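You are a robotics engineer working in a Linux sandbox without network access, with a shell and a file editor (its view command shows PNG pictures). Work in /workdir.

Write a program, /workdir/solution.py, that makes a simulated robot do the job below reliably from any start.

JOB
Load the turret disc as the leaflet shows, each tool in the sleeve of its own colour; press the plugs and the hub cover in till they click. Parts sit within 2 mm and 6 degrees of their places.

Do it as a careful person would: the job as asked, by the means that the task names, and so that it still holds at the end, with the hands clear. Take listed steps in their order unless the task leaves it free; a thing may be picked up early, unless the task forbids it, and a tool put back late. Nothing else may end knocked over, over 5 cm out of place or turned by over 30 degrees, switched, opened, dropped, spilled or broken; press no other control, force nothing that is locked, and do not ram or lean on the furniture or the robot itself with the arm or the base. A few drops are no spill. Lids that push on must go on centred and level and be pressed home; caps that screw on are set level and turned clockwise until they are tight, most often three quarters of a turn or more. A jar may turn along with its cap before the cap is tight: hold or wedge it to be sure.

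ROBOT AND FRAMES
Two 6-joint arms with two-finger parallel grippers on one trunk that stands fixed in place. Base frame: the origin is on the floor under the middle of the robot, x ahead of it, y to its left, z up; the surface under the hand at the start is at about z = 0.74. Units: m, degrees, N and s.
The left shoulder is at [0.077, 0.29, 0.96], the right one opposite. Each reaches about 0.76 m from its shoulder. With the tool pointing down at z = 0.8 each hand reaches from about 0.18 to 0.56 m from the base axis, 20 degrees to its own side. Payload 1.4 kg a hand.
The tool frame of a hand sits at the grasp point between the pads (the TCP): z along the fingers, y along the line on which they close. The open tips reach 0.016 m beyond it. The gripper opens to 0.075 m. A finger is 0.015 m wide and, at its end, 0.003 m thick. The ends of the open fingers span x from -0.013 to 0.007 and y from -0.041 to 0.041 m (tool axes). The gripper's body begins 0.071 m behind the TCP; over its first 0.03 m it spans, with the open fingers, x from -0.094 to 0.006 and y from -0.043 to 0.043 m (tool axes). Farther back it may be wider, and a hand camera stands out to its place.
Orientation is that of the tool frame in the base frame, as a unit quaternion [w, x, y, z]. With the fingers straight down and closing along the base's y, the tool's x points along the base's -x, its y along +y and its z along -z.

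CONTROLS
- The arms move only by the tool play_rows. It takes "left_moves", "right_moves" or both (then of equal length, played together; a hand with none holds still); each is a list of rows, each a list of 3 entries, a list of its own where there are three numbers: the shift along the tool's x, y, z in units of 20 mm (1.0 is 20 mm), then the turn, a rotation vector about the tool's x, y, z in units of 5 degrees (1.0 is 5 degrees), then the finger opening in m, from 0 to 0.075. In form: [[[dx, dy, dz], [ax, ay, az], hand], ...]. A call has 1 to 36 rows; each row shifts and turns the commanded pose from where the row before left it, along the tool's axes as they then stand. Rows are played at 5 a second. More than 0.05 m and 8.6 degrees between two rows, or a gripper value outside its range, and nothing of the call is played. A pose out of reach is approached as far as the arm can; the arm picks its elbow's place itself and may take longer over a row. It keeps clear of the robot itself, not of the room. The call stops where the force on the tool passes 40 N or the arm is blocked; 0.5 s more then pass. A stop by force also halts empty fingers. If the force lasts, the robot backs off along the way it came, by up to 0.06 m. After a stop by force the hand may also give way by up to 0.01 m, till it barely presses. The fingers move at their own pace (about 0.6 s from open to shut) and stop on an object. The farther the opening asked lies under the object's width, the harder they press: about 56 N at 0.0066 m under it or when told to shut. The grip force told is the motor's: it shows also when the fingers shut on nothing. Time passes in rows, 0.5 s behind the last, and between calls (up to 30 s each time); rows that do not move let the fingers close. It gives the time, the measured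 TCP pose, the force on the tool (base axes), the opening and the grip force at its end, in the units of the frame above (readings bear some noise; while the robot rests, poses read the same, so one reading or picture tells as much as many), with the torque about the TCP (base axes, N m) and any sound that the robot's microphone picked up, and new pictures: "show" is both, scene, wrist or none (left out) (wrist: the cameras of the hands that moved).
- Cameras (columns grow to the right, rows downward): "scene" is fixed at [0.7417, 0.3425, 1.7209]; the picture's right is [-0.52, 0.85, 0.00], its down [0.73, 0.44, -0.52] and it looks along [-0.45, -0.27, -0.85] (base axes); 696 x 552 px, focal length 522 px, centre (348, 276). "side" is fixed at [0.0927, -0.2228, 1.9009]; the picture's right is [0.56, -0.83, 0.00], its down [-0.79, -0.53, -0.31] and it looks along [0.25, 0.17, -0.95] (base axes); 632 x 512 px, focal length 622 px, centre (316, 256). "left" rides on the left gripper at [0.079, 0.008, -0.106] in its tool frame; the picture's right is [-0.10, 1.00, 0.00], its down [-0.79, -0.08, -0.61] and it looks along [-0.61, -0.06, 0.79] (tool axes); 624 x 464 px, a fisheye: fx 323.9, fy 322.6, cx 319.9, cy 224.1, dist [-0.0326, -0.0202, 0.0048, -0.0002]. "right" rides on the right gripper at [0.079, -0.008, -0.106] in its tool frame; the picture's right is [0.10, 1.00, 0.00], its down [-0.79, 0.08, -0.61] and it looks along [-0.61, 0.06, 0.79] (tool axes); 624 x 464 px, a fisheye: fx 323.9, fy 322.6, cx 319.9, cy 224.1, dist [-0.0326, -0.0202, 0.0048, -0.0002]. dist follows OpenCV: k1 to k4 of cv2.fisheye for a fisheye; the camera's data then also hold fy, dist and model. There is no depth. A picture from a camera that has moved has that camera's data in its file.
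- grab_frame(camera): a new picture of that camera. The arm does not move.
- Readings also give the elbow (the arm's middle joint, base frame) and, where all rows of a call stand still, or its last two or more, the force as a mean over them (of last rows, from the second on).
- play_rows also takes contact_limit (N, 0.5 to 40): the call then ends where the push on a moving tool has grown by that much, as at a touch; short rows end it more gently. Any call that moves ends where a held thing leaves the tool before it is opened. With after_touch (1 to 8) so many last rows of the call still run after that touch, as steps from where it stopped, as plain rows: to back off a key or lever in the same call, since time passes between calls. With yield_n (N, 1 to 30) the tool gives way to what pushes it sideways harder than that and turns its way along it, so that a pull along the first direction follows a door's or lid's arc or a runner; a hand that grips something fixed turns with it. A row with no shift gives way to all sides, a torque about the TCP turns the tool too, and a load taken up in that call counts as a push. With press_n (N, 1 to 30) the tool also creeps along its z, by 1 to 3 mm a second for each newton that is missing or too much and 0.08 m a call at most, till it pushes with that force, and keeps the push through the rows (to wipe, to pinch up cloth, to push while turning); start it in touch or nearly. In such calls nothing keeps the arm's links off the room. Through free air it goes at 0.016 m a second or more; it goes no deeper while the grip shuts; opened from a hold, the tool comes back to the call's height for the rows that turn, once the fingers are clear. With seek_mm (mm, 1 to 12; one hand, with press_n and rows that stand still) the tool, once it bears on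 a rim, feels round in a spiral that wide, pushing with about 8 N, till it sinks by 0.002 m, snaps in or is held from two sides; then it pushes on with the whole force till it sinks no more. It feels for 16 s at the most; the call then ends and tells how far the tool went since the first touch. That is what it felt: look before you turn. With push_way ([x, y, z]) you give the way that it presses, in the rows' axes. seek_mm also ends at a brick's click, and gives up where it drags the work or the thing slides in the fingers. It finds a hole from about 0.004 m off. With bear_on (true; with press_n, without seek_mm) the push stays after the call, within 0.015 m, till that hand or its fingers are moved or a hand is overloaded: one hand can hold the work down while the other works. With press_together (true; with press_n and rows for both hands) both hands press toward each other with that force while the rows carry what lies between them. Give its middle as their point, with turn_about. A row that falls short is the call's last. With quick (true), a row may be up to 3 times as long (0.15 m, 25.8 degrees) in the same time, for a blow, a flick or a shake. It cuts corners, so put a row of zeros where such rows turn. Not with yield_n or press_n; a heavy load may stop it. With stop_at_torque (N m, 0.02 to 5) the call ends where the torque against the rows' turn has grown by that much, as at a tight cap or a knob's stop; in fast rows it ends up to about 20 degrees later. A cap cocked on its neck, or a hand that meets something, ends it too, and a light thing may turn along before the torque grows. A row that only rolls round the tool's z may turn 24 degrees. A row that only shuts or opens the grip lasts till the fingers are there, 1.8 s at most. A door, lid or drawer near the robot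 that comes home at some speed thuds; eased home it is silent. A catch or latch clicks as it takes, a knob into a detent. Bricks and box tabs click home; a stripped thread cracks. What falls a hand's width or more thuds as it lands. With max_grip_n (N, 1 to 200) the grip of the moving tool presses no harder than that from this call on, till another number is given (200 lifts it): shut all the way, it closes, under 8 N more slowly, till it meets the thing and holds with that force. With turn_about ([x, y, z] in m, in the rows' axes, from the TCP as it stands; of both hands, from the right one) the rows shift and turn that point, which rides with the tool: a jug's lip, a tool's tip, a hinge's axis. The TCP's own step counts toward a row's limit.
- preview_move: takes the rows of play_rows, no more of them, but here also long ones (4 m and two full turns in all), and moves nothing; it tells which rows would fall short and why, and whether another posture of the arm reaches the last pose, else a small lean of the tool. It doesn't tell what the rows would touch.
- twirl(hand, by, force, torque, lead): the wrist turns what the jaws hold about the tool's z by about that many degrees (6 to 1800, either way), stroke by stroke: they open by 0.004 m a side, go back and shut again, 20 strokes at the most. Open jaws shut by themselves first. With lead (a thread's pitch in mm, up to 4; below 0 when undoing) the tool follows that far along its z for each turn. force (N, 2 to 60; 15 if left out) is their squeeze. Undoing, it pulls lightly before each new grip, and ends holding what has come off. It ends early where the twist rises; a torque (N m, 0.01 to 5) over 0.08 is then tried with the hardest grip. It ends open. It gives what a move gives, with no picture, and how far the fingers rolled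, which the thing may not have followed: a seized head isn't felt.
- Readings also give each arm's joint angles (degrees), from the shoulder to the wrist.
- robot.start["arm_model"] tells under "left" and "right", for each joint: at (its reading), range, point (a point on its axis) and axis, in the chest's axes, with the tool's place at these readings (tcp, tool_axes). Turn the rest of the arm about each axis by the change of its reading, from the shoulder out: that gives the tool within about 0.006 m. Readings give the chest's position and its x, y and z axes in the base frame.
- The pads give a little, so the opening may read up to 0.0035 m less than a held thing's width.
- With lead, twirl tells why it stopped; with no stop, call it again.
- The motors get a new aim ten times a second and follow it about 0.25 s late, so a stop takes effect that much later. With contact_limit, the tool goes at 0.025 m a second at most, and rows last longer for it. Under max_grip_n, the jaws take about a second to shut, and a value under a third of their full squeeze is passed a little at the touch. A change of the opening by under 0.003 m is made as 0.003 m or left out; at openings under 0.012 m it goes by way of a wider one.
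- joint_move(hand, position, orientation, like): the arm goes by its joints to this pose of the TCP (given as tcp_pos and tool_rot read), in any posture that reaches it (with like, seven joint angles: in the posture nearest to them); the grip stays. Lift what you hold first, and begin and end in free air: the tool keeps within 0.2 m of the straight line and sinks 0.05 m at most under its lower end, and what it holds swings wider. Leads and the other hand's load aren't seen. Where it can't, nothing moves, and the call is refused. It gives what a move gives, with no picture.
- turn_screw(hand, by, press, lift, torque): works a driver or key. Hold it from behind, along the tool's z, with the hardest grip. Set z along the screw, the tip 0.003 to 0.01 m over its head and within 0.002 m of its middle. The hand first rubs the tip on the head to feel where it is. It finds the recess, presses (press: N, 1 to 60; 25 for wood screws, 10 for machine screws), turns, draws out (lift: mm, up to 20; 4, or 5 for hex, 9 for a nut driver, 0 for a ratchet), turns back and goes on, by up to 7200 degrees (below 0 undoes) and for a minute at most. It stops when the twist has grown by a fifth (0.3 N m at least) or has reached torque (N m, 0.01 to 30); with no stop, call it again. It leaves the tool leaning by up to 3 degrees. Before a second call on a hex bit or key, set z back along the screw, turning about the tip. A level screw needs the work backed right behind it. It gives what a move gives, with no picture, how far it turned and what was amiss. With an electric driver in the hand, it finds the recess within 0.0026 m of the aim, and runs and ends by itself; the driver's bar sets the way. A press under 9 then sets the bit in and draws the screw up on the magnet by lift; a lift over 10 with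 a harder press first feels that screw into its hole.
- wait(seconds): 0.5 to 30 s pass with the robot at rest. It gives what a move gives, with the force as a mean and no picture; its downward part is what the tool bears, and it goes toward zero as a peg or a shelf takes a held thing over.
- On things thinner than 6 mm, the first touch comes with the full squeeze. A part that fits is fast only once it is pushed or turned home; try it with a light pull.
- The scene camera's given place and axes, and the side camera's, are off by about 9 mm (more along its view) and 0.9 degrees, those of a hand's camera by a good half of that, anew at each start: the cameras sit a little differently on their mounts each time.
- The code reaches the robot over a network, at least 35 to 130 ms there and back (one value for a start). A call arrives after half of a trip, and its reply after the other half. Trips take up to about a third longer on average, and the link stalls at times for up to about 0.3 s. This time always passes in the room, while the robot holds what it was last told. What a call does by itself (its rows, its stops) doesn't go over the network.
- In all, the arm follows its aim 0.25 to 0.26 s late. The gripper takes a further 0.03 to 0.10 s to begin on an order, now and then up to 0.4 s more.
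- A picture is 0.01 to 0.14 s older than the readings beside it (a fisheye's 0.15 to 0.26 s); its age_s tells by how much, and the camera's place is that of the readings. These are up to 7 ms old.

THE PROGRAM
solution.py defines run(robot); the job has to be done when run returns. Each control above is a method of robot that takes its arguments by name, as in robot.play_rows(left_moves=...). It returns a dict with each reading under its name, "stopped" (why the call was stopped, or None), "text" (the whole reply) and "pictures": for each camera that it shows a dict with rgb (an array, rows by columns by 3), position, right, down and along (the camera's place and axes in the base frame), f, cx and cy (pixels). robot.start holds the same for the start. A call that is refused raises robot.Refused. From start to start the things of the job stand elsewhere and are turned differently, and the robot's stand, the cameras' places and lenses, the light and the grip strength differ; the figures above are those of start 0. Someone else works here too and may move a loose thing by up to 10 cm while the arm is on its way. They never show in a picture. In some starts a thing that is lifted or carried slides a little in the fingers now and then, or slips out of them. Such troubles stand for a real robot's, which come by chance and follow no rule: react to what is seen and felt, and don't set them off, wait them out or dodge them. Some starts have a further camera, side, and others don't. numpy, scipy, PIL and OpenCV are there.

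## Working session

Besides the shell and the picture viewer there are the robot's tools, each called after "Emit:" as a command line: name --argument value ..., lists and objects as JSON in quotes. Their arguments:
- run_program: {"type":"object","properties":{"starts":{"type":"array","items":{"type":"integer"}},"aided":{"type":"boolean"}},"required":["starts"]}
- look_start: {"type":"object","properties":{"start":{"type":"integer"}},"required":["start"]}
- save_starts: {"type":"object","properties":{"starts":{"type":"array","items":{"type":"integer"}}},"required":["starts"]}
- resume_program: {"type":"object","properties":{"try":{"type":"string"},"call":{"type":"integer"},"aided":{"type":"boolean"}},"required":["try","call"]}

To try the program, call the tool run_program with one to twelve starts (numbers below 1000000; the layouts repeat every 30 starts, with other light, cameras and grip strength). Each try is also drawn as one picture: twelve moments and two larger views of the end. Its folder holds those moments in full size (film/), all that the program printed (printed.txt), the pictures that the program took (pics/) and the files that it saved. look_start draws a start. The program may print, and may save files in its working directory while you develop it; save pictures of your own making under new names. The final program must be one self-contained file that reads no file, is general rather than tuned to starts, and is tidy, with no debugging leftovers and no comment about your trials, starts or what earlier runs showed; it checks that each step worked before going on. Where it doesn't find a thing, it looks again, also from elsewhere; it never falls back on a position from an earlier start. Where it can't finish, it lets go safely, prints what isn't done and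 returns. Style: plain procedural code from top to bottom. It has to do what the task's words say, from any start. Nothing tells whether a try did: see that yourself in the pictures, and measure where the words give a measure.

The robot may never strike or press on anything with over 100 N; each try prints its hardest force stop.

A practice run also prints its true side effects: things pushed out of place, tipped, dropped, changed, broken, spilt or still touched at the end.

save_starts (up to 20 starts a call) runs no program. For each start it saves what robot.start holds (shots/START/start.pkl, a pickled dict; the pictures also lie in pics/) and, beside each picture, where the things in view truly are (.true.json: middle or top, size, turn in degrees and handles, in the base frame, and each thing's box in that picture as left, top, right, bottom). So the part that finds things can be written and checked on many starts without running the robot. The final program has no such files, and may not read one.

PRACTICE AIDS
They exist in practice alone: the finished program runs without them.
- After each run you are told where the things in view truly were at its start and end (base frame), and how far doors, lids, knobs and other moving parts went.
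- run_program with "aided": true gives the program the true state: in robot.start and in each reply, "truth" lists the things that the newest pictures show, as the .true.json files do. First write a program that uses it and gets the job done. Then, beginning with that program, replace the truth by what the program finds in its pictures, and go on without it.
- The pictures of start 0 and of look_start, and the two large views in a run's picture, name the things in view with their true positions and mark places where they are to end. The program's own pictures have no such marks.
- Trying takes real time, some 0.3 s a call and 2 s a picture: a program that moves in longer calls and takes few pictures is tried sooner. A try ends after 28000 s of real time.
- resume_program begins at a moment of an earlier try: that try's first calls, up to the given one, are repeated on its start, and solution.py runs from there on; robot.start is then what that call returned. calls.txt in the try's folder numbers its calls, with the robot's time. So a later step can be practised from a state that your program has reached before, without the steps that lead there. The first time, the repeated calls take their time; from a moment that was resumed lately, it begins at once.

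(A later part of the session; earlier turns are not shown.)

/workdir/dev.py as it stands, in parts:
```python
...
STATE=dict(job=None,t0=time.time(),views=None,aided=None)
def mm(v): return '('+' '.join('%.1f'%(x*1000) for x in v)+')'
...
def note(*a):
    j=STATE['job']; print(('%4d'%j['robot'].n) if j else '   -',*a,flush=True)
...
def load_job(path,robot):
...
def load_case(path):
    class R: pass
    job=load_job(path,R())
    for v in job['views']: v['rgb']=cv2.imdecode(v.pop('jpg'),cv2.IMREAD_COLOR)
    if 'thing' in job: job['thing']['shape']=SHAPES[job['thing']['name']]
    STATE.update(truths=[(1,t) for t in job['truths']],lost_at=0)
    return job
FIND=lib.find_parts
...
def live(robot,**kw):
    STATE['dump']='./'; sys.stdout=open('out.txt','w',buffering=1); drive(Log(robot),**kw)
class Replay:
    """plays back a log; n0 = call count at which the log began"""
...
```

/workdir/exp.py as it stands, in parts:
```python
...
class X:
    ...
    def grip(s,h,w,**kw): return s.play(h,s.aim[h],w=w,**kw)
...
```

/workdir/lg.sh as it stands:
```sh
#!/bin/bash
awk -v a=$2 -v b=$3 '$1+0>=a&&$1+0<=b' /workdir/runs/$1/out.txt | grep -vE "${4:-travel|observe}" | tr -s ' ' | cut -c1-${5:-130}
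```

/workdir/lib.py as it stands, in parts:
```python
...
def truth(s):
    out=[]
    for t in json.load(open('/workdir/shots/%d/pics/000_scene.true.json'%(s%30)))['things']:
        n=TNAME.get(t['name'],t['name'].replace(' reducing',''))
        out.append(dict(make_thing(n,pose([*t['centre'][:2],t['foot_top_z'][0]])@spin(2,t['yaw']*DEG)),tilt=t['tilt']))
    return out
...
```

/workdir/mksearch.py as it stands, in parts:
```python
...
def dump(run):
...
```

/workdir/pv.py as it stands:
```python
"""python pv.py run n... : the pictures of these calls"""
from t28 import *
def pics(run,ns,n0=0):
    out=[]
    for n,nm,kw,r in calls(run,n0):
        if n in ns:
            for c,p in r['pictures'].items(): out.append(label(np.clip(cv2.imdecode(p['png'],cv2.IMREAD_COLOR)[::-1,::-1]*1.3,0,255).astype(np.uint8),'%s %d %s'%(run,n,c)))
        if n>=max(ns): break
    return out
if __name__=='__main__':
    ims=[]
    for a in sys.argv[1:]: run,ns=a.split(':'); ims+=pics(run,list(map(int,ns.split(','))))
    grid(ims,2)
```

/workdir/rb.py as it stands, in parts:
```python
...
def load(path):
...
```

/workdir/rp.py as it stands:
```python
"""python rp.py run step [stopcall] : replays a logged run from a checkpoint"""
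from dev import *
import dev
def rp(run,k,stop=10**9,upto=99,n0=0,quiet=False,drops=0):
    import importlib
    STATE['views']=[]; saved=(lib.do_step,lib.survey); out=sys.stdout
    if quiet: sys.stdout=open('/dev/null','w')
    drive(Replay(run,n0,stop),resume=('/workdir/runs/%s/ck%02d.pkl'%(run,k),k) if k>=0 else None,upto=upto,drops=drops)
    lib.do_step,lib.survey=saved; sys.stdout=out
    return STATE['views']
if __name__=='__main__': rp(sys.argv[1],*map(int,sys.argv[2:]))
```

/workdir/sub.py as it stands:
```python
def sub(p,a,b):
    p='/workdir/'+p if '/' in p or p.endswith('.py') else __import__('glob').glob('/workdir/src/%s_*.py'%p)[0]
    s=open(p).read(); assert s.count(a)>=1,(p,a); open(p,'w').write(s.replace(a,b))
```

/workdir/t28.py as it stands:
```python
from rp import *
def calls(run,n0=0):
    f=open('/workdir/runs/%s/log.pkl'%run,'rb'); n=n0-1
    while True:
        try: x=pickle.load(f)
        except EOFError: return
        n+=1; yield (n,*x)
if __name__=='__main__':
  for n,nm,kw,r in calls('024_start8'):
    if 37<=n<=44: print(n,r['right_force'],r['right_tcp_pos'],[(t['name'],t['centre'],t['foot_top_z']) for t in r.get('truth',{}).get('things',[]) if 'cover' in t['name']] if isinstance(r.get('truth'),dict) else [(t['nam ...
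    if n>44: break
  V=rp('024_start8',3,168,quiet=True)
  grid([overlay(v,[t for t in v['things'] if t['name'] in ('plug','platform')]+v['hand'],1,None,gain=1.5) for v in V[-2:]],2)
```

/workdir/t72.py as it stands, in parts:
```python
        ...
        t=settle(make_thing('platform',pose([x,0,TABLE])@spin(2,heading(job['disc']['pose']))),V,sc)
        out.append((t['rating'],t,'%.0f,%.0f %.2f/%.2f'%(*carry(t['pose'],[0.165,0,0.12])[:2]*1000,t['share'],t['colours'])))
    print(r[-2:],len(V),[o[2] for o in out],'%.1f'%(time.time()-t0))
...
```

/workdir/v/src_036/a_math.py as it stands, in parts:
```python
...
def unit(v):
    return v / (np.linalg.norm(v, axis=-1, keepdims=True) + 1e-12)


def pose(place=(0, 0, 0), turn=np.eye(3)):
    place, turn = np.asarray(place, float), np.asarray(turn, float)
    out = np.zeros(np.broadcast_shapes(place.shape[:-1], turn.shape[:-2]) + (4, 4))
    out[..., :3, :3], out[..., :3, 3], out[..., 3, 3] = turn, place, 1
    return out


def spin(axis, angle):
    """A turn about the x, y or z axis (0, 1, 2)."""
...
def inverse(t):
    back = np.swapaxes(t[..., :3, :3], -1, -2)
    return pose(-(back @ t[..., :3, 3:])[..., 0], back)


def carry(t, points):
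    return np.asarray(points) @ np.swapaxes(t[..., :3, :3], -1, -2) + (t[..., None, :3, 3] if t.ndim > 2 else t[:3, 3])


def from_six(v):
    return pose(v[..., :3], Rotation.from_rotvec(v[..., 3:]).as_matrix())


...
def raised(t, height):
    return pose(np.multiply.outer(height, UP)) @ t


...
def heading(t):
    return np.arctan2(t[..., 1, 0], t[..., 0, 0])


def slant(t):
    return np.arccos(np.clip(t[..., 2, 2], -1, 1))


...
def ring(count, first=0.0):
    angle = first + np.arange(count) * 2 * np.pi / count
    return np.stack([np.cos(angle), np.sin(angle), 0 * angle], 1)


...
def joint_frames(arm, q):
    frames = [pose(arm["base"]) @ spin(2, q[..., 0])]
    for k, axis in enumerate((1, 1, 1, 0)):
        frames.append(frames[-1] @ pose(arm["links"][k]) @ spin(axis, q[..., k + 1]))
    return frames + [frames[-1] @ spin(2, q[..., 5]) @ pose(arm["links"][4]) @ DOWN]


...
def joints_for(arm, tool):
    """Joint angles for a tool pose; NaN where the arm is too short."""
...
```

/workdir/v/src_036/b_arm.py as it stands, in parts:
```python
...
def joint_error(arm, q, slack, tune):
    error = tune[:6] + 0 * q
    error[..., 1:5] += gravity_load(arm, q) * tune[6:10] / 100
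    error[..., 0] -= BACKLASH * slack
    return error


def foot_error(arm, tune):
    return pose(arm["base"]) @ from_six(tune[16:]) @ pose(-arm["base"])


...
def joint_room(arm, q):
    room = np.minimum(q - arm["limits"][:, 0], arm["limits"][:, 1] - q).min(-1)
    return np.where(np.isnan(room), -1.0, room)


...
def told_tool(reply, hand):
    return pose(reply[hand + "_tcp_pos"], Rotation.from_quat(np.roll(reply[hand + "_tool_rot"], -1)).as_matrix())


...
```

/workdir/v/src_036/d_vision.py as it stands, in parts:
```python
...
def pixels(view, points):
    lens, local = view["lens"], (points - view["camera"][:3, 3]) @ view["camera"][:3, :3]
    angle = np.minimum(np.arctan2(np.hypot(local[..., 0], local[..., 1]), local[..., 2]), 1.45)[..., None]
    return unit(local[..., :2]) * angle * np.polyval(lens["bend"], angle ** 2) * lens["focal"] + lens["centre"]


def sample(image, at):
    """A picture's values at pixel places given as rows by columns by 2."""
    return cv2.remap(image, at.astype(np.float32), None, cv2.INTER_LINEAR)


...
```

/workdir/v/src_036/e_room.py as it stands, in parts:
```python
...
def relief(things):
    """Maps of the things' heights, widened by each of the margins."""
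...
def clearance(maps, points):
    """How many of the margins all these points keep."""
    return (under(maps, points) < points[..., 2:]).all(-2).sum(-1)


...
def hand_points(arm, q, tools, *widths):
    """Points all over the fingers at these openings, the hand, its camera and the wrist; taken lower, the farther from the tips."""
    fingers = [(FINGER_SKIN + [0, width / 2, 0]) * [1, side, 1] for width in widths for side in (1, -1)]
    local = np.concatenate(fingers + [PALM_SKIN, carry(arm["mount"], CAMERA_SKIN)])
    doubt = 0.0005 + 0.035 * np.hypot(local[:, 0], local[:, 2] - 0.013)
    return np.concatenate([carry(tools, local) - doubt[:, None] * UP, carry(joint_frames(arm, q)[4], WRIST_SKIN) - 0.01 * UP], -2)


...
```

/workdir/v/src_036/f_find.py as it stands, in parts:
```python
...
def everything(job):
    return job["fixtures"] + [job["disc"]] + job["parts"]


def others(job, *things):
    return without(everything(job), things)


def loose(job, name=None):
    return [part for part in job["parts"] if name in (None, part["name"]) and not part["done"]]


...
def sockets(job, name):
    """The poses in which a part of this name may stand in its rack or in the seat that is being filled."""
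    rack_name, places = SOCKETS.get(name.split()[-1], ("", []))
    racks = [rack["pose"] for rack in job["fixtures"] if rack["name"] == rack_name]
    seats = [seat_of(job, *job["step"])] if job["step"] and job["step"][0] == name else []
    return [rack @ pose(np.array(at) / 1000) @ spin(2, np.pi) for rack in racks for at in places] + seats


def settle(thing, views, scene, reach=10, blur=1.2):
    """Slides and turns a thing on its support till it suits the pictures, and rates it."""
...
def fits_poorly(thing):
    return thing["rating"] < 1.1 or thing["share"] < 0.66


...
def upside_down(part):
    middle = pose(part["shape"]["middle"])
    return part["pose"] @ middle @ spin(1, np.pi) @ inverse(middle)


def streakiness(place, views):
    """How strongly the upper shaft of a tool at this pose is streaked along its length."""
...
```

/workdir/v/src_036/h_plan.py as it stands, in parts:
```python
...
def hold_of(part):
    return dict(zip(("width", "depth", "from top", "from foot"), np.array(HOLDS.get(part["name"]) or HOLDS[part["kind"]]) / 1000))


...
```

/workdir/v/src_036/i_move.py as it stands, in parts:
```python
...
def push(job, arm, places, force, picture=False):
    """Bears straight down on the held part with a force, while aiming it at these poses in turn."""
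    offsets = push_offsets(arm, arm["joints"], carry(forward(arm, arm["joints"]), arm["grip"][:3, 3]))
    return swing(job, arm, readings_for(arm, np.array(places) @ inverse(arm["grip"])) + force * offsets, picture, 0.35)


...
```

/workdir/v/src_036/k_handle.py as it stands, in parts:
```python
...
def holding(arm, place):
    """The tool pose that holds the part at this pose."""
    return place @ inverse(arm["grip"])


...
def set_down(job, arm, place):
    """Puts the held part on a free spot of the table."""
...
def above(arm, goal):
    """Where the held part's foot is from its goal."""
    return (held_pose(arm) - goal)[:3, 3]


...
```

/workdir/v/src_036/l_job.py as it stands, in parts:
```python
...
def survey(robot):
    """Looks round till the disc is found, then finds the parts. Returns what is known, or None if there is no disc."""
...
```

```bash
cd /workdir && X='travel|observe|confirm'; ./lg.sh 036_start152 437 602 "$X" 125
```

```text
 438 PLAN green tool 3 right c0.4 lean8 j456 -47,0,-2>-30,1,2 gap8 at (474.0 -408.5 744.3)
 443 down (2.6 -1.3 5.0)
 447 shut (0.5 -0.5 -0.7) width 13.9
 449 ! stopped in row 5 (right hand): the held thing left the tool; the commanded pose is now the measured one stopped in row
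 451 LOST green tool
 456 missing ['green tool']
 472 found green tool (654.6 -177.1 747.4) tilt 90 rating 1.18 share 0.67 
 472 closely (606.2 -166.7 747.5) green tool
 477 found green tool (654.6 -177.3 747.1) tilt 90 rating 1.28 share 0.69 
 477 streaks 3.34 2.12
 477 missing []
 477 in the way [] 
 477 PLAN green tool 3 NONE
 479 SHOVE right c57.9 way-135 lean29 j3-6 -29,-64,14,49 tip(17.0 17.0 -1.2) at (605.9 -166.6 747.3)
 485 down (1.4 0.9 3.3)
 489 shoved (-24.0 -21.4 0.3)
 490 shoved (-20.3 -21.1 2.3)
 490 LOST green tool
 496 found green tool (546.4 -174.9 747.0) tilt 90 rating 1.25 share 0.69 
 496 closely (594.7 -185.7 747.3) green tool
 499 found green tool (645.3 -197.2 747.2) tilt 90 rating 1.37 share 0.72 
 499 streaks 3.32 2.32
 499 missing []
 501 in the way [] right c26.0 lean-64 j456 -63,-11,-26>-58,64,-94 gap8 at (645.3 -197.2 747.2)
 501 PLAN green tool 3 right c26.0 lean-64 j456 -63,-11,-26>-58,64,-94 gap8 at (645.3 -197.2 747.2)
 505 down (0.3 0.0 1.4)
 507 shut (-0.6 0.9 -0.0) width 12.8
 507 way out (-8.7 -5.0 2.0)
 511 grip (0.1 0.4 -1.3) [-0.1 -0.7 -0.2] 0.61 
 513 grip (-0.6 0.5 -0.4) [-0.1 -1.5 -0.3] 0.65 
 515 dip (0.2 0.2 3.3) (0.1 2.3 -0.4)
 516 push (-0.0 -1.0 -4.7)
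 517 slide (3.8 7.1 34.0)
 519 slide (1.0 5.9 31.5)
 521 slide (0.6 7.3 31.6)
 526 grip (-0.9 0.6 -0.3) [-0.2 -6.6 -0.3] 0.71 
 528 grip (-0.3 0.6 -1.1) [-0.2 -7.2 -0.4] 0.66 
 532 dip (-1.0 0.2 1.9) (0.8 0.2 -2.5)
 533 push (-0.4 -1.7 -7.4)
 534 slide (0.5 3.3 31.5)
 536 slide (0.4 5.2 31.1)
 538 slide (-0.0 5.5 31.1)
 543 grip (-3.4 0.6 1.0) [-0.2 -9.7 -0.5] 0.84 
 544 ! stopped in row 16 (right hand): the arm was blocked; the commanded pose is now the measured one the right forearm lean
 546 grip (-2.6 0.5 0.1) [-0.2 -9.4 -0.5] 0.57 
 547 ! stopped in row 3 (right hand): the force on the tool passed its limit at 40 N (the readings are from after the stop); 
 549 ! stopped in row 10 (right hand): the arm was blocked (forearm on something outside); the commanded pose is now the meas
 552 ! None the right forearm leant on something, up to 25 N | heard: thud | hardest press of base, trunk or arm so far: 48 N
 553 LOST green tool
 560 fixture tool rack (462.1 -357.1 740.2) 1.49 > 0.95
 560 LOST blue tool
 560 LOST red tool
 560 found red tool (505.5 -466.8 744.6) tilt 4 rating 1.12 share 0.79 
 560 found green tool (200.2 -265.3 747.1) tilt 90 rating 1.09 share 0.65 
 560 found blue tool (487.6 -302.7 746.2) tilt 0 rating 0.83 share 0.62 
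 560 closely (503.4 -465.0 787.3) red tool
 565 found red tool (501.2 -463.5 744.3) tilt 0 rating 1.13 share 0.74 
 565 closely (248.9 -274.4 747.4) green tool
 570 found green tool (200.3 -266.2 747.5) tilt 90 rating 1.49 share 0.74 
 570 streaks 4.43 2.74
 570 closely (487.5 -302.7 800.0) blue tool
 574 found blue tool (487.8 -302.6 744.7) tilt 0 rating 1.25 share 0.75 
 574 missing []
 574 LOST green tool
 579 missing []
 581 PLAN green tool 3 right c12.8 lean62 j456 -42,5,-11>-129,6,1 gap8 at (200.3 -265.6 747.5)
 587 down (-1.1 -0.2 1.0)
 589 shut (-0.3 0.3 0.9) width 13.9
 592 grip (-0.2 0.3 -0.4) [0.0 -0.9 -0.0] 0.67 
 594 grip (-0.5 0.3 0.0) [0.0 -1.4 -0.1] 0.68 
 598 dip (-0.5 0.4 2.9) (2.4 0.0 -6.2)
 599 slide (2.4 0.6 -0.8)
 602 seated? (-0.4 -0.2 0.3) [-0.0 -0.7 -0.0] 0.73 -0.01
 602 STEP 17 red tool 0 sim 1268 real 1345 cpu 167
```

```bash
cd /workdir && export OMP_NUM_THREADS=1 OPENBLAS_NUM_THREADS=1 && python pv.py 036_start152:513,543,546,549 ; python - <<'E'
import pickle
f=open('runs/036_start152/log.pkl','rb'); n=-1
while n<553:
    k,kw,r=pickle.load(f); n+=1
    if n in (513,540,542,544,547,549,552) and 'right_elbow' in r: print(n,k[:4],r['right_tcp_pos'],r['right_elbow'],r['right_joint angles'],[l[:150] for l in r['text'].split('\n') if 'lean' in l or 'press' in l])
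E
for r in runs/03[1-6]_*; do awk -v r=$(basename $r) '/PLAN/{if(p!="")print p, "dips",d,"slides",s,"FAIL",r; p=""; d=0; s=0; if($0!~/STAGED/&&$0!~/NONE/){match($0,/lean-?[0-9]+ j456 [-0-9,>]+/); q=substr($0,RSTART,RLENGTH); split(q,a,/[ ,>]/); l=substr(a[1],5)+0; if(l>40||l<-40||a[7]>35||a[7]<-35) p=$3" "$4" "a[1]" "a[6]","a[7]","a[8]}} / dip /{d++} / slide /{s++} /seated\?/{if(p!="")print p,"dips",d,"slides",s,"ok",r; p=""}' $r/out.txt; done | grep -v 'dips 0' | sort -k3,3V | awk '{print $1,$2,$3,$4,$6,$8,$9}' | paste - - - | column -t -s$'\t'; grep -l "leant" runs/*/out.txt
```

```text
513 play [0.486, -0.1213, 0.9128] [0.2599, -0.2961, 1.1529] [1.3, 43.1, 0.0, 93.9, 35.2, 24.5, 96.1] []
540 play [0.4826, -0.1227, 0.9012] [0.2819, -0.2972, 1.1299] [0.8, 49.9, 0.0, 94.8, 28.5, 11.7, 95.8] []
542 play [0.4775, -0.1233, 0.9673] [0.251, -0.298, 1.1609] [0.7, 40.3, 0.0, 93.5, 41.3, 12.9, 95.8] []
544 play [0.2793, -0.2801, 0.8133] [0.3, -0.3721, 1.089] [-16.7, 60.7, 0.0, 93.3, 83.2, 62.3, 7.6] ['the right forearm leant on something, up to 20 N']
547 play [0.2811, -0.2808, 0.8137] [0.3019, -0.3721, 1.0851] [-16.6, 61.6, 0.0, 91.9, 84.5, 62.9, 8.7] ['the right forearm leant on something, up to 46 N', 'hardest press of base, trunk or arm so far: 46 N']
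549 play [0.2848, -0.2829, 0.8116] [0.3012, -0.373, 1.087] [-16.8, 61.3, 0.0, 91.5, 83.8, 63.3, 9.5] ['the right forearm leant on something, up to 48 N', 'hardest press of base, trunk or arm so far: 48 N']
552 play [0.3102, -0.292, 0.7981] [0.307, -0.3751, 1.073] [-16.9, 64.6, 0.0, 83.8, 84.3, 62.7, 6.4] ['the right forearm leant on something, up to 25 N', 'hardest press of base, trunk or arm so far: 48 N']
runs/036_start152/out.txtbash: column: command not found
awk: fatal: cannot open file `runs/032_start100/out.txt' for reading: No such file or directory
awk: fatal: cannot open file `runs/032_start107/out.txt' for reading: No such file or directory
```

View /workdir/v/m.png

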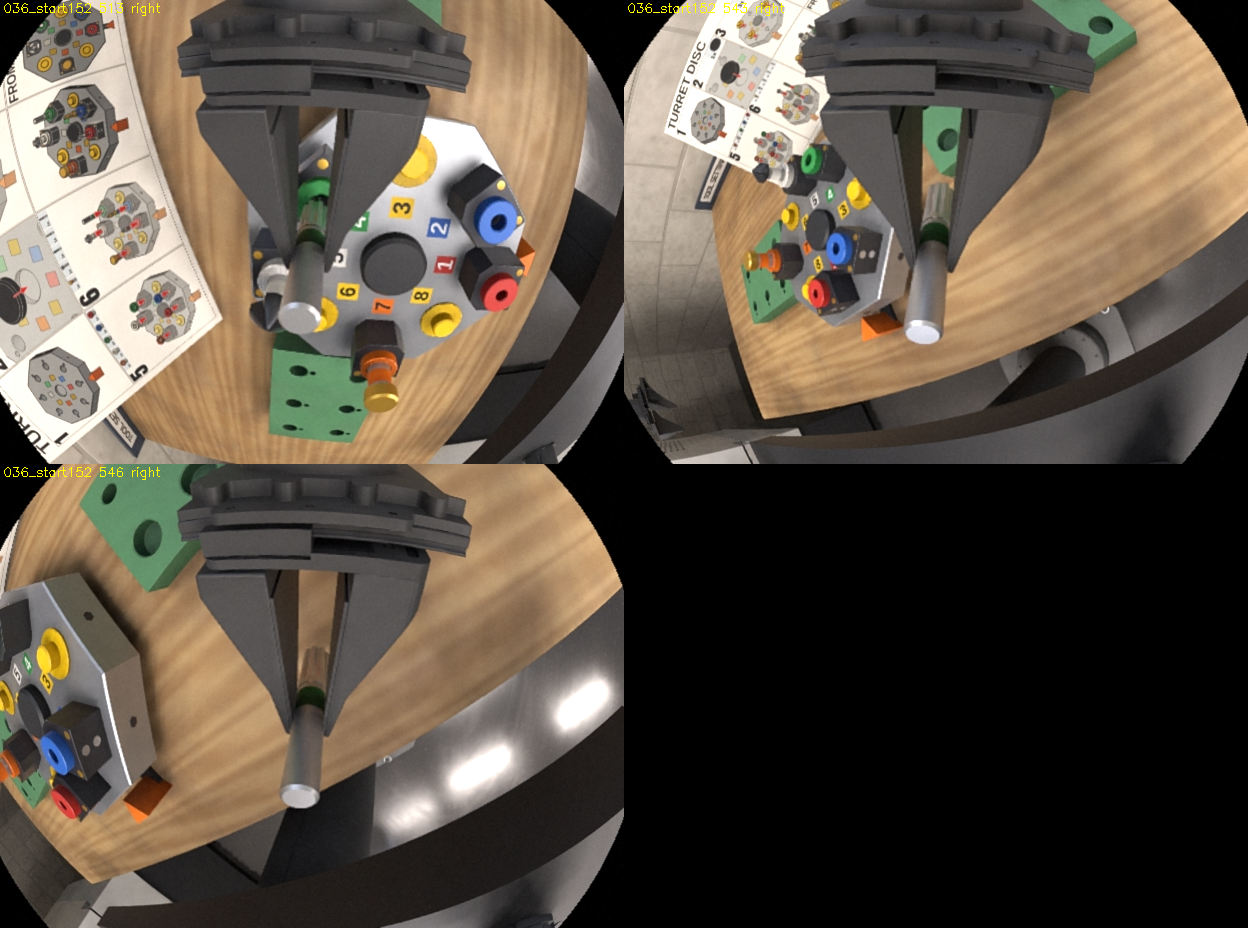

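```bash
cd /workdir && export OMP_NUM_THREADS=1 OPENBLAS_NUM_THREADS=1 && ls runs/036_start152/find_* | tr '\n' ' '; grep -h "streaks" runs/03[1-6]_*/out.txt -H 2>/dev/null | tr -s ' ' | tr '\n' ';'; ls ds ds2 | head -30 | tr '\n' ' '; grep -ln "streak" t*.py; cat t28.py | head -30
```

```text
runs/036_start152/find_0456.pkl runs/036_start152/find_0472.pkl runs/036_start152/find_0477.pkl runs/036_start152/find_0496.pkl runs/036_start152/find_0499.pkl runs/036_start152/find_0560.pkl runs/036_start152/find_0565.pkl runs/036_start152/find_0570.pkl runs/036_start152/find_0574.pkl runs/036_start152/find_0579.pkl runs/033_start64/out.txt:1178 streaks 1.55 0.61;runs/033_start66/out.txt:1241 streaks 6.14 3.20;runs/033_start69/out.txt:1303 streaks 1.75 0.79;runs/033_start71/out.txt:1067 streaks 3.40 2.70;runs/033_start71/out.txt:1090 streaks 3.42 2.67;runs/036_start152/out.txt: 477 streaks 3.34 2.12;runs/036_start152/out.txt: 499 streaks 3.32 2.32;runs/036_start152/out.txt: 570 streaks 4.43 2.74;ds: 027_start13.pkl find_028_start19_290.pkl find_028_start19_383.pkl find_028_start19_499.pkl find_028_start20_33.pkl find_028_start22_163.pkl find_028_start22_316.pkl find_028_start22_337.pkl find_028_start22_343.pkl find_028_start22_364.pkl find_028_start22_373.pkl find_028_start22_394.pkl find_028_start22_400.pkl find_028_start22_421.pkl find_028_start24_118.pkl find_028_start24_123.pkl find_028_start24_33.pkl find_028_start25_142.pkl find_028_start26_124.pkl find_028_start26_216.pkl find_028_start26_372.pkl find_028_start26_382.pkl find_028_start26_388.pkl find_028_start26_394.pkl hand_121.pkl hand_122.pkl hand_123.pkl hand_124.pkl hand_126.pkl from rp import *
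def calls(run,n0=0):
    f=open('/workdir/runs/%s/log.pkl'%run,'rb'); n=n0-1
    while True:
        try: x=pickle.load(f)
        except EOFError: return
        n+=1; yield (n,*x)
if __name__=='__main__':
  for n,nm,kw,r in calls('024_start8'):
    if 37<=n<=44: print(n,r['right_force'],r['right_tcp_pos'],[(t['name'],t['centre'],t['foot_top_z']) for t in r.get('truth',{}).get('things',[]) if 'cover' in t['name']] if isinstance(r.get('truth'),dict) else [(t['name'],t['centre'],t['foot_top_z']) for t in r.get('truth') or [] if 'cover' in t['name']], len(r.get('truth') or []))
    if n>44: break
  V=rp('024_start8',3,168,quiet=True)
  grid([overlay(v,[t for t in v['things'] if t['name'] in ('plug','platform')]+v['hand'],1,None,gain=1.5) for v in V[-2:]],2)
```

```bash
cd /workdir && export OMP_NUM_THREADS=1 OPENBLAS_NUM_THREADS=1 && cat > t78.py <<'E'
from dev import *
import dev,os
cases=[('033_start64',1178),('033_start66',1241),('033_start69',1303),('033_start71',1067),('033_start71',1090),('036_start152',477),('036_start152',499),('036_start152',570)]
if not os.path.exists('ds/reamer.pkl'):
    out=[]
    for run,n in cases:
        job=load_case('runs/%s/find_%04d.pkl'%(run,n)); STATE['dump']=None
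        dev.FIND(job,job['views'],job['low'],job['high'])
        r=loose(job,'green tool')[0]
        out.append((run,n,r['pose'],[dict(rgb=v['rgb'],camera=v['camera'],lens={k:x for k,x in v['lens'].items() if k!='rays'},tool=v['tool'],width=v['width']) for v in job['views'][-3:]]))
    pickle.dump(out,open('ds/reamer.pkl','wb'))
D=pickle.load(open('ds/reamer.pkl','rb'))
rows=[]
for run,n,P,V in D:
    row=[]
    for v in V:
        across=unit(np.cross(P[:3,2],v['camera'][:3,3]-P[:3,3]))
        pts=carry(P,np.linspace(-0.005,0.105,400)[None,:,None]*UP)+np.linspace(-0.012,0.012,88)[:,None,None]*across
        row.append(np.clip(sample(v['rgb'],pixels(v,pts))*1.3,0,255).astype(np.uint8))
    im=np.hstack(row); cv2.putText(im,'%s %d'%(run,n),(2,10),0,0.4,(255,255,0)); rows.append(im)
    f=upside_down(dict(pose=P,shape=SHAPES['green tool']))
    print(run,n,[('%.2f/%.2f'%(streakiness(P,[v]),streakiness(f,[v]))) for v in V])
cv2.imwrite('v/m.png',np.vstack(rows)[...,::-1])
E
python t78.py | grep -v found
```

```text
033_start64 1178 ['0.61/0.13', '0.52/0.15', '0.43/0.33']
033_start66 1241 ['3.33/1.38', '1.53/1.20', '1.24/0.60']
033_start69 1303 ['0.59/0.16', '0.71/0.34', '0.44/0.29']
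033_start71 1067 ['0.54/0.57', '0.76/0.37', '2.09/1.76']
033_start71 1090 ['0.48/0.36', '0.46/0.46', '2.49/1.88']
036_start152 477 ['0.81/0.43', '0.88/0.64', '1.64/1.04']
036_start152 499 ['0.81/0.78', '0.77/0.76', '1.72/0.84']
036_start152 570 ['1.29/1.26', '1.00/0.05', '2.15/1.43']
```

View /workdir/v/m.png

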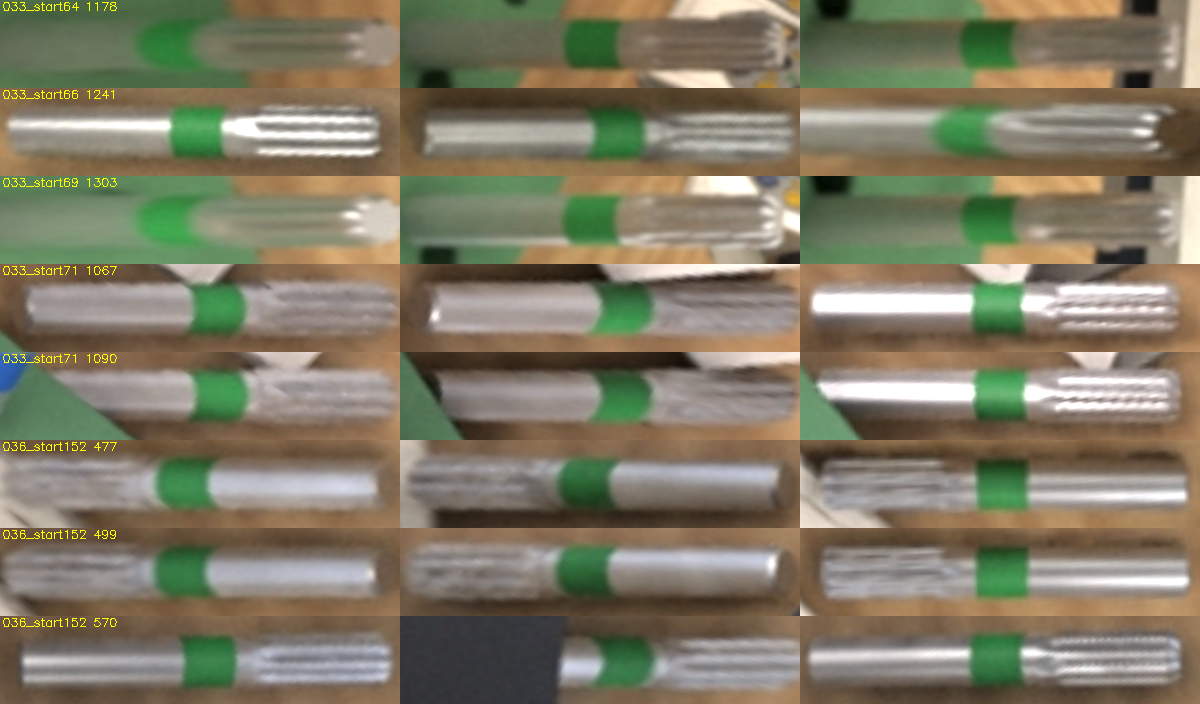

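```bash
cd /workdir && export OMP_NUM_THREADS=1 OPENBLAS_NUM_THREADS=1 && cat > t79.py <<'E'
from dev import *
D=pickle.load(open('ds/reamer.pkl','rb'))
def patch(P,v,lo=0.062,hi=0.092,w=0.005):
    across=unit(np.cross(P[:3,2],v['camera'][:3,3]-P[:3,3]))
    pts=carry(P,np.linspace(lo,hi,21)[:,None,None]*UP)+np.linspace(-w,w,13)[:,None]*across
    return np.log(sample(v['rgb'],pixels(v,pts)).mean(2)+8)
F=dict(along=lambda p:np.abs(np.diff(p,1,0)).mean(),
 along2=lambda p:np.abs(np.diff(p,2,0)).mean(),
 cross2=lambda p:np.abs(np.diff(p,2,1)).mean(),
 cross3=lambda p:np.abs(np.diff(p,3,1)).mean(),
 mixed=lambda p:np.abs(np.diff(np.diff(p,1,0),1,1)).mean(),
 medc2=lambda p:np.median(np.abs(np.diff(p,2,1))),
 medc3=lambda p:np.median(np.abs(np.diff(p,3,1))),
 medmix=lambda p:np.median(np.abs(np.diff(np.diff(p,1,0),1,1))))
for lo,hi,w in ((0.062,0.092,0.005),(0.066,0.094,0.004)):
  for name,f in F.items():
    s=[];tot=[]
    for run,n,P,V in D:
        Q=upside_down(dict(pose=P,shape=SHAPES['green tool']))
        if n in (477,499): P,Q=Q,P
        r=np.array([[f(patch(X,v,lo,hi,w))+1e-3 for X in (P,Q)] for v in V])
        s+=list(np.log(r[:,0]/r[:,1])); tot.append(np.log(r[:,0].sum()/r[:,1].sum()))
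    print('%-7s'%name,'per view min %.2f n<0 %d'%(min(s),(np.array(s)<0).sum()),'| sum',np.round(tot,2))
E
python t79.py
```

```text
along   per view min -0.02 n<0 1 | sum [0.26 0.88 0.55 1.41 0.79 0.96 0.97 1.  ]
along2  per view min 0.12 n<0 0 | sum [0.23 1.04 0.46 1.35 1.   0.85 0.88 0.79]
cross2  per view min -0.23 n<0 2 | sum [1.27 1.03 1.2  0.76 0.75 0.17 0.24 0.71]
cross3  per view min 0.08 n<0 0 | sum [1.09 1.21 1.23 1.04 0.97 0.56 0.46 0.91]
mixed   per view min 0.19 n<0 0 | sum [0.36 1.11 0.59 1.18 0.92 0.82 0.87 0.76]
medc2   per view min -0.56 n<0 2 | sum [ 1.26  1.05  1.15  0.65  0.69 -0.07  0.02  0.72]
medc3   per view min -0.19 n<0 2 | sum [1.19 1.36 1.07 1.01 1.03 0.34 0.26 0.91]
medmix  per view min 0.01 n<0 0 | sum [0.26 1.14 0.46 1.17 1.07 0.78 0.89 0.72]
along   per view min -0.80 n<0 1 | sum [0.53 1.11 0.84 0.83 0.1  0.84 0.87 0.75]
along2  per view min -0.48 n<0 1 | sum [0.34 1.11 0.65 0.94 0.55 0.73 0.73 0.64]
cross2  per view min -0.25 n<0 2 | sum [1.22 1.17 1.22 0.88 0.77 0.17 0.29 0.75]
cross3  per view min 0.20 n<0 0 | sum [0.95 1.2  0.91 1.11 1.04 0.45 0.65 0.86]
mixed   per view min 0.18 n<0 0 | sum [0.37 1.11 0.68 0.9  0.68 0.66 0.71 0.65]
medc2   per view min -0.65 n<0 2 | sum [ 1.12  1.33  1.14  0.82  0.73 -0.05  0.07  0.74]
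medc3   per view min -0.06 n<0 1 | sum [1.02 1.31 0.88 1.04 1.01 0.31 0.5  0.8 ]
medmix  per view min -0.06 n<0 1 | sum [0.24 1.   0.44 0.9  0.81 0.62 0.7  0.61]
```

```bash
cd /workdir && export OMP_NUM_THREADS=1 OPENBLAS_NUM_THREADS=1 && cat > t80.py <<'E'
from dev import *
class R: pass
job=load_job('runs/036_start152/ck16.pkl',R()); arm=job['arms'][1]
print(arm['links'],arm['base'],arm['limits'].T/DEG)
for t in everything(job):
    if t['name'] in('tool rack','red tool','blue tool'): print(t['name'],t['pose'][:3,3],heading(t['pose'])/DEG)
f=open('runs/036_start152/log.pkl','rb'); n=-1
maps=relief([t for t in everything(job) if t['name']!='green tool'])
while n<553:
    k,kw,r=pickle.load(f); n+=1
    if n in (543,544,547,552) and 'right_elbow' in r:
        q=joints_for(arm,told_tool(r,'right')); q2=q+joint_error(arm,q,0,arm['tune'])
        F=[foot_error(arm,arm['tune'])@x for x in joint_frames(arm,q2)]
        print(n,q/DEG,[x[:3,3] for x in F[2:]],'level',clearance(maps,hand_points(arm,q,F[-1],0.014)), 'lowest wrist',carry(F[4],WRIST_SKIN)[:,2].min())
E
python t80.py; ls runs/036_start152/film
```

```text
[[ 0.02   0.     0.   ]
 [-0.     0.     0.264]
 [ 0.245 -0.     0.06 ]
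 [-0.     0.    -0.074]
 [-0.044  0.    -0.166]] [ 0.06 -0.3   0.96] [[-148.  -88.  -60. -178.  -88. -118.]
 [ 173.  118.   85.   -2.   88.  118.]]
tool rack [ 0.443 -0.352  0.74 ] -0.3481178098549074
blue tool [ 0.474 -0.3    0.744] 179.65188671472603
red tool [ 0.474 -0.463  0.744] 179.65187874806233
543 [-19.414  24.939  15.875  -5.834  34.678   6.409] [array([ 0.183, -0.343,  1.199]), array([ 0.395, -0.42 ,  1.086]), array([ 0.352, -0.405,  1.027]), array([ 0.268, -0.281,  0.943])] level 6 lowest wrist 0.9425755918742512
544 [-16.795  60.669   3.343  -6.872  27.632  -7.644] [array([ 0.299, -0.373,  1.089]), array([ 0.453, -0.422,  0.896]), array([ 0.392, -0.404,  0.859]), array([ 0.274, -0.283,  0.824])] level 0 lowest wrist 0.7585474111758431
547 [-16.64   61.722   1.833  -5.4    27.083  -8.653] [array([ 0.301, -0.373,  1.085]), array([ 0.457, -0.423,  0.893]), array([ 0.395, -0.404,  0.857]), array([ 0.276, -0.284,  0.824])] level 0 lowest wrist 0.7563394562130957
552 [-16.965  64.515  -6.189  -5.661  27.262  -6.424] [array([ 0.307, -0.377,  1.074]), array([ 0.478, -0.432,  0.897]), array([ 0.42 , -0.414,  0.855]), array([ 0.304, -0.295,  0.808])] level 0 lowest wrist 0.7568259408430038
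00_0s.png
01_39s.png
02_101s.png
03_145s.png
04_212s.png
05_301s.png
06_469s.png
07_647s.png
08_841s.png
09_1007s.png
10_1181s.png
11_1352s.png
```

```bash
cd /workdir && for r in runs/03[13-6]_*; do awk -v r=$(basename $r) '/PLAN/{if(p!="")print p, d,s,"FAIL"; p=""; d=0; s=0; if($0!~/STAGED/&&$0!~/NONE/){match($0,/lean-?[0-9]+ j456 [-0-9,>]+/); q=substr($0,RSTART,RLENGTH); split(q,a,/[ ,>]/); l=substr(a[1],5)+0; if(l>40||l<-30||a[7]>35||a[7]<-35) p=l" "substr($3,1,3) substr($4,1,1)" "a[6]","a[7]}} / dip /{d++} / slide /{s++} /seated\?/{if(p!="")print p,d,s,"ok"; p=""}' $r/out.txt; done | awk '$4>0' | sort -n | tr '\n' ';'
```

```text
-64 gret -16,60 1 3 ok;-64 gret -58,64 2 6 FAIL;-52 gres -61,53 1 1 ok;-52 gret -37,52 2 6 FAIL;-46 blus -23,39 1 2 ok;-40 blut -24,-33 1 3 ok;-40 blut -32,36 1 1 ok;-40 blut -33,39 1 3 ok;-40 blut -34,41 1 3 ok;-40 blut -35,-40 1 3 ok;-40 blut -35,39 1 3 ok;-40 blut -37,39 1 3 ok;-40 blut -39,37 1 3 ok;-40 blut -48,-37 1 3 ok;-40 gret -33,37 1 1 ok;-40 orat -24,-37 1 1 ok;-40 whis -23,42 1 1 ok;-40 whis -23,42 1 1 ok;-40 whis -24,42 1 2 ok;-34 orat -25,-34 1 1 ok;-34 orat -28,-35 2 3 ok;-34 whis -33,31 1 2 ok;-34 whis -38,-33 1 2 ok;-34 whit -33,-31 1 3 ok;-34 whit -37,-33 1 2 ok;38 hol6 -56,-38 1 1 ok;44 gres -88,-3 1 2 ok;44 hol0 -74,-23 1 1 ok;44 hol0 -82,-34 1 2 ok;44 oras -97,3 1 1 ok;44 whis -86,0 1 1 ok;44 whis -91,-3 1 1 ok;44 whit -74,2 1 1 ok;44 whit -74,3 1 1 ok;50 redt -107,1 1 2 ok;56 gret -106,-3 1 1 ok;62 blus -137,0 1 1 ok;62 blus -137,5 1 1 ok;62 gres -119,5 1 1 ok;62 gret -129,6 1 1 ok;62 reds -131,-8 1 1 ok;
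```

```bash
cd /workdir && export OMP_NUM_THREADS=1 OPENBLAS_NUM_THREADS=1 && cat > t81.py <<'E'
from dev import *
import glob
class R: pass
for d in sorted(glob.glob('runs/03[456]_*')):
    job=load_job(d+'/ck00.pkl',R()); s=int(d.split('start')[1])
    T=[t for t in truth(s) if t['name'] in('red tool','blue tool','green tool')]
    D=job['disc']['pose']; true=np.array([round((D[0,3]-0.03)/0.05)*0.05+0.03,round(D[1,3]/0.05)*0.05])
    P=job['fixtures'][1]
    print(s,'disc off',mm(D[:2,3]-true),'%.1f'%(heading(D)/DEG),'platform',mm(P['pose'][:2,3]),'%.1f'%(heading(P['pose'])/DEG),'%.2f'%P['share'],'table edge %.0f'%(1000*(D[0,3]-0.232)),end=' | ' if s%2==0 else '\n')
E
python t81.py
```

```text
120 disc off (4.4 -3.8) -0.3 platform (3.7 -1.2) -0.3 0.58 table edge 152 | 121 disc off (-4.1 3.5) 0.1 platform (-4.8 4.2) 0.1 0.43 table edge 194
122 disc off (-14.7 -3.3) -0.5 platform (-14.7 1.3) -0.5 0.43 table edge 183 | 123 disc off (-2.0 16.8) 1.8 platform (-4.4 0.9) 1.8 0.48 table edge 246
124 disc off (-14.3 3.8) 0.1 platform (-15.2 4.5) 0.1 0.50 table edge 234 | 125 disc off (0.3 -0.1) 0.3 platform (-1.3 1.7) 0.3 0.49 table edge 198
126 disc off (-5.8 18.7) 3.6 platform (-0.1 -1.0) 3.6 0.68 table edge 142 | 127 disc off (-1.2 2.0) -0.0 platform (-2.1 2.3) -0.0 0.46 table edge 197
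128 disc off (2.7 -5.6) -0.9 platform (1.1 0.5) -0.9 0.57 table edge 151 | 129 disc off (-20.8 2.6) 0.1 platform (20.8 2.1) 0.1 0.56 table edge 177
130 disc off (-11.5 7.6) 1.1 platform (-11.0 -0.6) 1.1 0.35 table edge 186 | 131 disc off (0.2 -6.7) -1.1 platform (0.5 2.4) -1.1 0.49 table edge 248
132 disc off (-1.3 -5.9) -0.9 platform (-2.6 2.0) -0.9 0.43 table edge 197 | 133 disc off (18.7 10.0) 1.8 platform (16.6 -6.3) 1.9 0.65 table edge 167
134 disc off (-5.7 -9.2) -1.5 platform (-7.8 -2.4) -1.5 0.65 table edge 142 | 135 disc off (-1.5 14.3) 3.0 platform (1.0 -2.5) 3.0 0.59 table edge 146
136 disc off (5.3 -17.7) -2.6 platform (0.0 -4.4) -2.6 0.66 table edge 153 | 137 disc off (-7.9 -2.8) -0.4 platform (-7.4 -3.8) -0.4 0.54 table edge 190
138 disc off (2.0 -13.0) -1.7 platform (2.9 2.2) -1.7 0.53 table edge 250 | 139 disc off (-2.0 -5.3) -1.2 platform (0.8 4.4) -1.2 0.41 table edge 196
140 disc off (3.0 -4.3) -0.3 platform (1.8 -1.7) -0.3 0.50 table edge 251 | 141 disc off (-4.1 2.6) 0.5 platform (-5.8 -2.0) 0.5 0.50 table edge 244
142 disc off (-3.7 -4.8) -0.9 platform (35.2 -0.7) -0.9 0.57 table edge 194 | 143 disc off (-1.9 -9.5) -0.7 platform (-2.4 -4.3) -0.7 0.45 table edge 196
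144 disc off (-12.9 13.5) 2.0 platform (-10.5 -1.8) 2.0 0.49 table edge 235 | 145 disc off (8.5 -10.9) -1.4 platform (9.4 -0.8) -1.4 0.40 table edge 206
146 disc off (2.7 -4.5) -0.3 platform (1.0 -1.7) -0.3 0.37 table edge 251 | 147 disc off (-6.3 6.3) 0.8 platform (-6.5 -0.1) 0.8 0.49 table edge 192
148 disc off (-3.4 -1.1) 0.5 platform (-4.3 -5.5) 0.5 0.45 table edge 195 | 149 disc off (-5.1 -4.0) -0.3 platform (33.7 -4.1) -0.3 0.61 table edge 193
150 disc off (5.1 -3.3) -0.1 platform (4.0 0.3) -0.1 0.57 table edge 153 | 151 disc off (-4.0 2.5) 0.0 platform (-5.0 1.8) 0.0 0.45 table edge 194
152 disc off (-14.7 -3.7) -0.5 platform (-15.0 0.4) -0.5 0.42 table edge 183 | 153 disc off (-1.4 16.1) 1.8 platform (-4.0 1.5) 1.8 0.51 table edge 247
```

```bash
cd /workdir && export OMP_NUM_THREADS=1 OPENBLAS_NUM_THREADS=1 && cat > t82.py <<'E'
from dev import *
import dev
def fp(job,views):
    table, platform, _ = job["fixtures"]
    places = pose(np.outer(np.linspace(-0.02, 0.02, 5), [1, 0, 0])) @ platform["pose"] @ spin(2, heading(table["pose"]))
    trials = [settle(dict(platform, pose=place), views, others(job, platform)) for place in places]
    D=job['disc']['pose']; off=D[0,3]-(round((D[0,3]-0.03)/0.05)*0.05+0.03)
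    sys.__stdout__.write('%s true %.0f: '%(run,off*1000)+' '.join('%.0f:%.2f/%.2f'%(t['pose'][0,3]*1000,t['share'],t['colours']) for t in trials)+'\n'); raise EOFError
lib.find_platform=fp
for run in sys.argv[1:]:
    try: lib.survey(Replay(run,0,40))
    except EOFError: pass
E
(python t82.py 034_start129 036_start142 036_start149 036_start145 035_start133 &  python t82.py 036_start146 035_start130 036_start152 034_start120 035_start139; wait)
```

```text
036_start146 true 3: -12:0.20/0.17 1:0.37/0.17 1:0.37/0.17 1:0.37/0.17 14:0.13/0.18
035_start130 true -12: -11:0.35/0.17 -11:0.35/0.17 -11:0.35/0.17 12:0.24/0.17 28:0.50/0.15
036_start152 true -15: -15:0.42/0.17 -15:0.42/0.17 -15:0.42/0.17 20:0.35/0.17 26:0.46/0.15
034_start120 true 4: -16:0.21/0.17 4:0.58/0.15 4:0.58/0.15 4:0.58/0.15 4:0.56/0.15
035_start139 true -2: -9:0.18/0.17 1:0.40/0.17 1:0.41/0.17 1:0.40/0.17 12:0.19/0.17
034_start129 true -21: -22:0.36/0.17 -22:0.36/0.17 -0:0.17/0.17 21:0.56/0.16 21:0.56/0.16
036_start142 true -4: -22:0.30/0.17 -6:0.38/0.17 -6:0.38/0.17 -6:0.38/0.17 35:0.57/0.16
036_start149 true -5: -17:0.30/0.17 -16:0.26/0.17 -6:0.40/0.17 5:0.20/0.17 34:0.61/0.15
036_start145 true 8: -9:0.26/0.17 1:0.27/0.17 1:0.27/0.17 9:0.40/0.17 9:0.40/0.17
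035_start133 true 19: -7:0.22/0.17 -4:0.21/0.17 16:0.65/0.18 17:0.65/0.18 17:0.65/0.18
```

```bash
cd /workdir && python - <<'E'
from sub import sub
sub('f','''key=lambda trial: trial["share"] - 4 * max(trial["pose"][0, 3], -0.01))''','''key=lambda trial: min(trial["share"], 0.36) - 1.5 * trial["pose"][0, 3])''')
sub('f','''    """How strongly the upper shaft of a tool at this pose is streaked along its length."""''','''    """How finely streaked the upper shaft of a tool at this pose is: flutes are, a shank with its broad highlights is not."""''')
sub('f','''        points = carry(place, np.linspace(0.068, 0.094, 9)[:, None, None] * UP) + np.linspace(-0.005, 0.005, 13)[:, None] * across
        total += np.abs(np.diff(np.log(sample(view["rgb"], pixels(view, points)).mean((0, 2)) + 8))).sum()
''','''        points = carry(place, np.linspace(0.062, 0.092, 21)[:, None, None] * UP) + np.linspace(-0.005, 0.005, 13)[:, None] * across
        patch = np.log(sample(view["rgb"], pixels(view, points)).mean(2) + 8)
        total += np.abs(np.diff(patch, 3, 1)).mean() + 2 * np.abs(np.diff(patch, 2, 0)).mean()
''')
sub('j','''            if fits_poorly(part) or slant(part["pose"]) > 0.01:''','''            if fits_poorly(part) or slant(part["pose"]) > 0.01 or part["name"] == REAMER:''')
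sub('j','''    What is found fallen or fits poorly is looked at closely, and so are weak signs of what is missing."""''','''    What is found fallen, fits poorly or may be upside down is looked at closely, and so are weak signs of what is missing."""''')
sub('j','''loose(job, "green tool")''','''loose(job, REAMER)''')
sub('j','''sockets(job, "green tool")''','''sockets(job, REAMER)''')
sub('j','''VANTAGES = (''','''# The one tool whose outline is the same either way up.
REAMER = "green tool"
VANTAGES = (''')
sub('k','''    """Stands the held part on the free spot that is easiest to reach with the present grip."""''','''    """Stands the held part on the free spot that is easiest to reach with the present grip, or else puts it back."""''')
sub('k','''    room = joint_room(arm, q)
    level = clearance(maps, hand_points(arm, q, holding(arm, places), arm["width"] + 2 * GAPS[0]))
    set_down(job, arm, places[np.argmax(np.minimum(room / (5 * DEG), level) - np.nan_to_num(np.abs(q[:, 4:]).sum(1)) / 4)])
''','''    level = clearance(maps, hand_points(arm, q, holding(arm, places), arm["width"] + 2 * GAPS[0]))
    ease = np.minimum(joint_room(arm, q) / (5 * DEG), level) - np.nan_to_num(np.abs(q[:, 4:]).sum(1)) / 4
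    set_down(job, arm, places[ease.argmax()] if ease.max() > 2.5 else arm["source"])
''')
sub('k','''    arm.update(held=part, held_width=arm["width"], taken=grip, grip=grip)''','''    arm.update(held=part, held_width=arm["width"], source=part["pose"], taken=grip, grip=grip)''')
sub('k','''def slide_home(job, arm, goal):
    """Lowers a part that is in its bore; where it sticks, it is rocked and twisted under a light push."""
    depth = hold_of(arm["held"])["depth"]
''','''def rocking(arm, goal, height, size):
    """Poses at a height over its goal that rock and twist the held part about the middle of what is in the bore."""
    middle = pose([0, 0, (hold_of(arm["held"])["depth"] - height) / 2])
    turns = np.r_[ring(8) * 1.5 + ring(8)[:, 1:2] * 3 * UP, np.zeros((1, 3))] * size * DEG
    return raised(goal, height) @ middle @ from_six(np.c_[0 * turns, turns]) @ inverse(middle)


def slide_home(job, arm, goal):
    """Lowers a part that is in its bore; where it sticks, it is rocked under a light push."""
''')
sub('k','''        middle = pose([0, 0, (depth - above(arm, goal)[2]) / 2])
        turns = np.c_[np.zeros((9, 3)), np.r_[ring(8) * 1.5 + ring(8)[:, 1:2] * 3 * UP, [[0, 0, 0]]] * size * DEG]
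        push(job, arm, raised(goal, above(arm, goal)[2] - 0.002) @ middle @ from_six(turns) @ inverse(middle), 3 + 3 * size)
''','''        push(job, arm, rocking(arm, goal, above(arm, goal)[2] - 0.002, size), 3 + 3 * size)
''')
sub('k','''    """Presses the held part harder and harder till it clicks."""
    for force in (14, 22, 30, 38, 46):
        if not job["clicked"]:
            push(job, arm, [goal], force)
            note("  press", force, mm(above(arm, goal)), job["clicked"])  #dev
''','''    """Presses the held part harder and harder till it clicks, and rocks it in between in case it is wedged."""
    for force, size in ((14, 0), (22, 0), (30, 0), (26, 1.7), (32, 2.5), (38, 0), (46, 0)):
        if not job["clicked"]:
            push(job, arm, rocking(arm, goal, 0, size), force)
            note("  press", force, mm(above(arm, goal)), job["clicked"])  #dev
''')
E
export OMP_NUM_THREADS=1 OPENBLAS_NUM_THREADS=1; python t78.py | cut -c1-90; cat > solution.py <<'E'
import sys; sys.path.insert(0,'/workdir')
import dev
def run(robot): dev.live(robot,resume=('/workdir/runs/036_start151/ck01.pkl',1),upto=2)
E
```

```text
033_start64 1178 ['0.10/0.05', '0.12/0.06', '0.09/0.05']
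033_start66 1241 ['0.44/0.13', '0.28/0.10', '0.23/0.06']
033_start69 1303 ['0.10/0.04', '0.13/0.05', '0.12/0.05']
033_start71 1067 ['0.15/0.07', '0.19/0.04', '0.52/0.15']
033_start71 1090 ['0.17/0.11', '0.17/0.06', '0.60/0.18']
036_start152 477 ['0.05/0.13', '0.05/0.15', '0.15/0.21']
036_start152 499 ['0.06/0.16', '0.05/0.16', '0.16/0.20']
036_start152 570 ['0.22/0.13', '0.24/0.09', '0.39/0.13']
```

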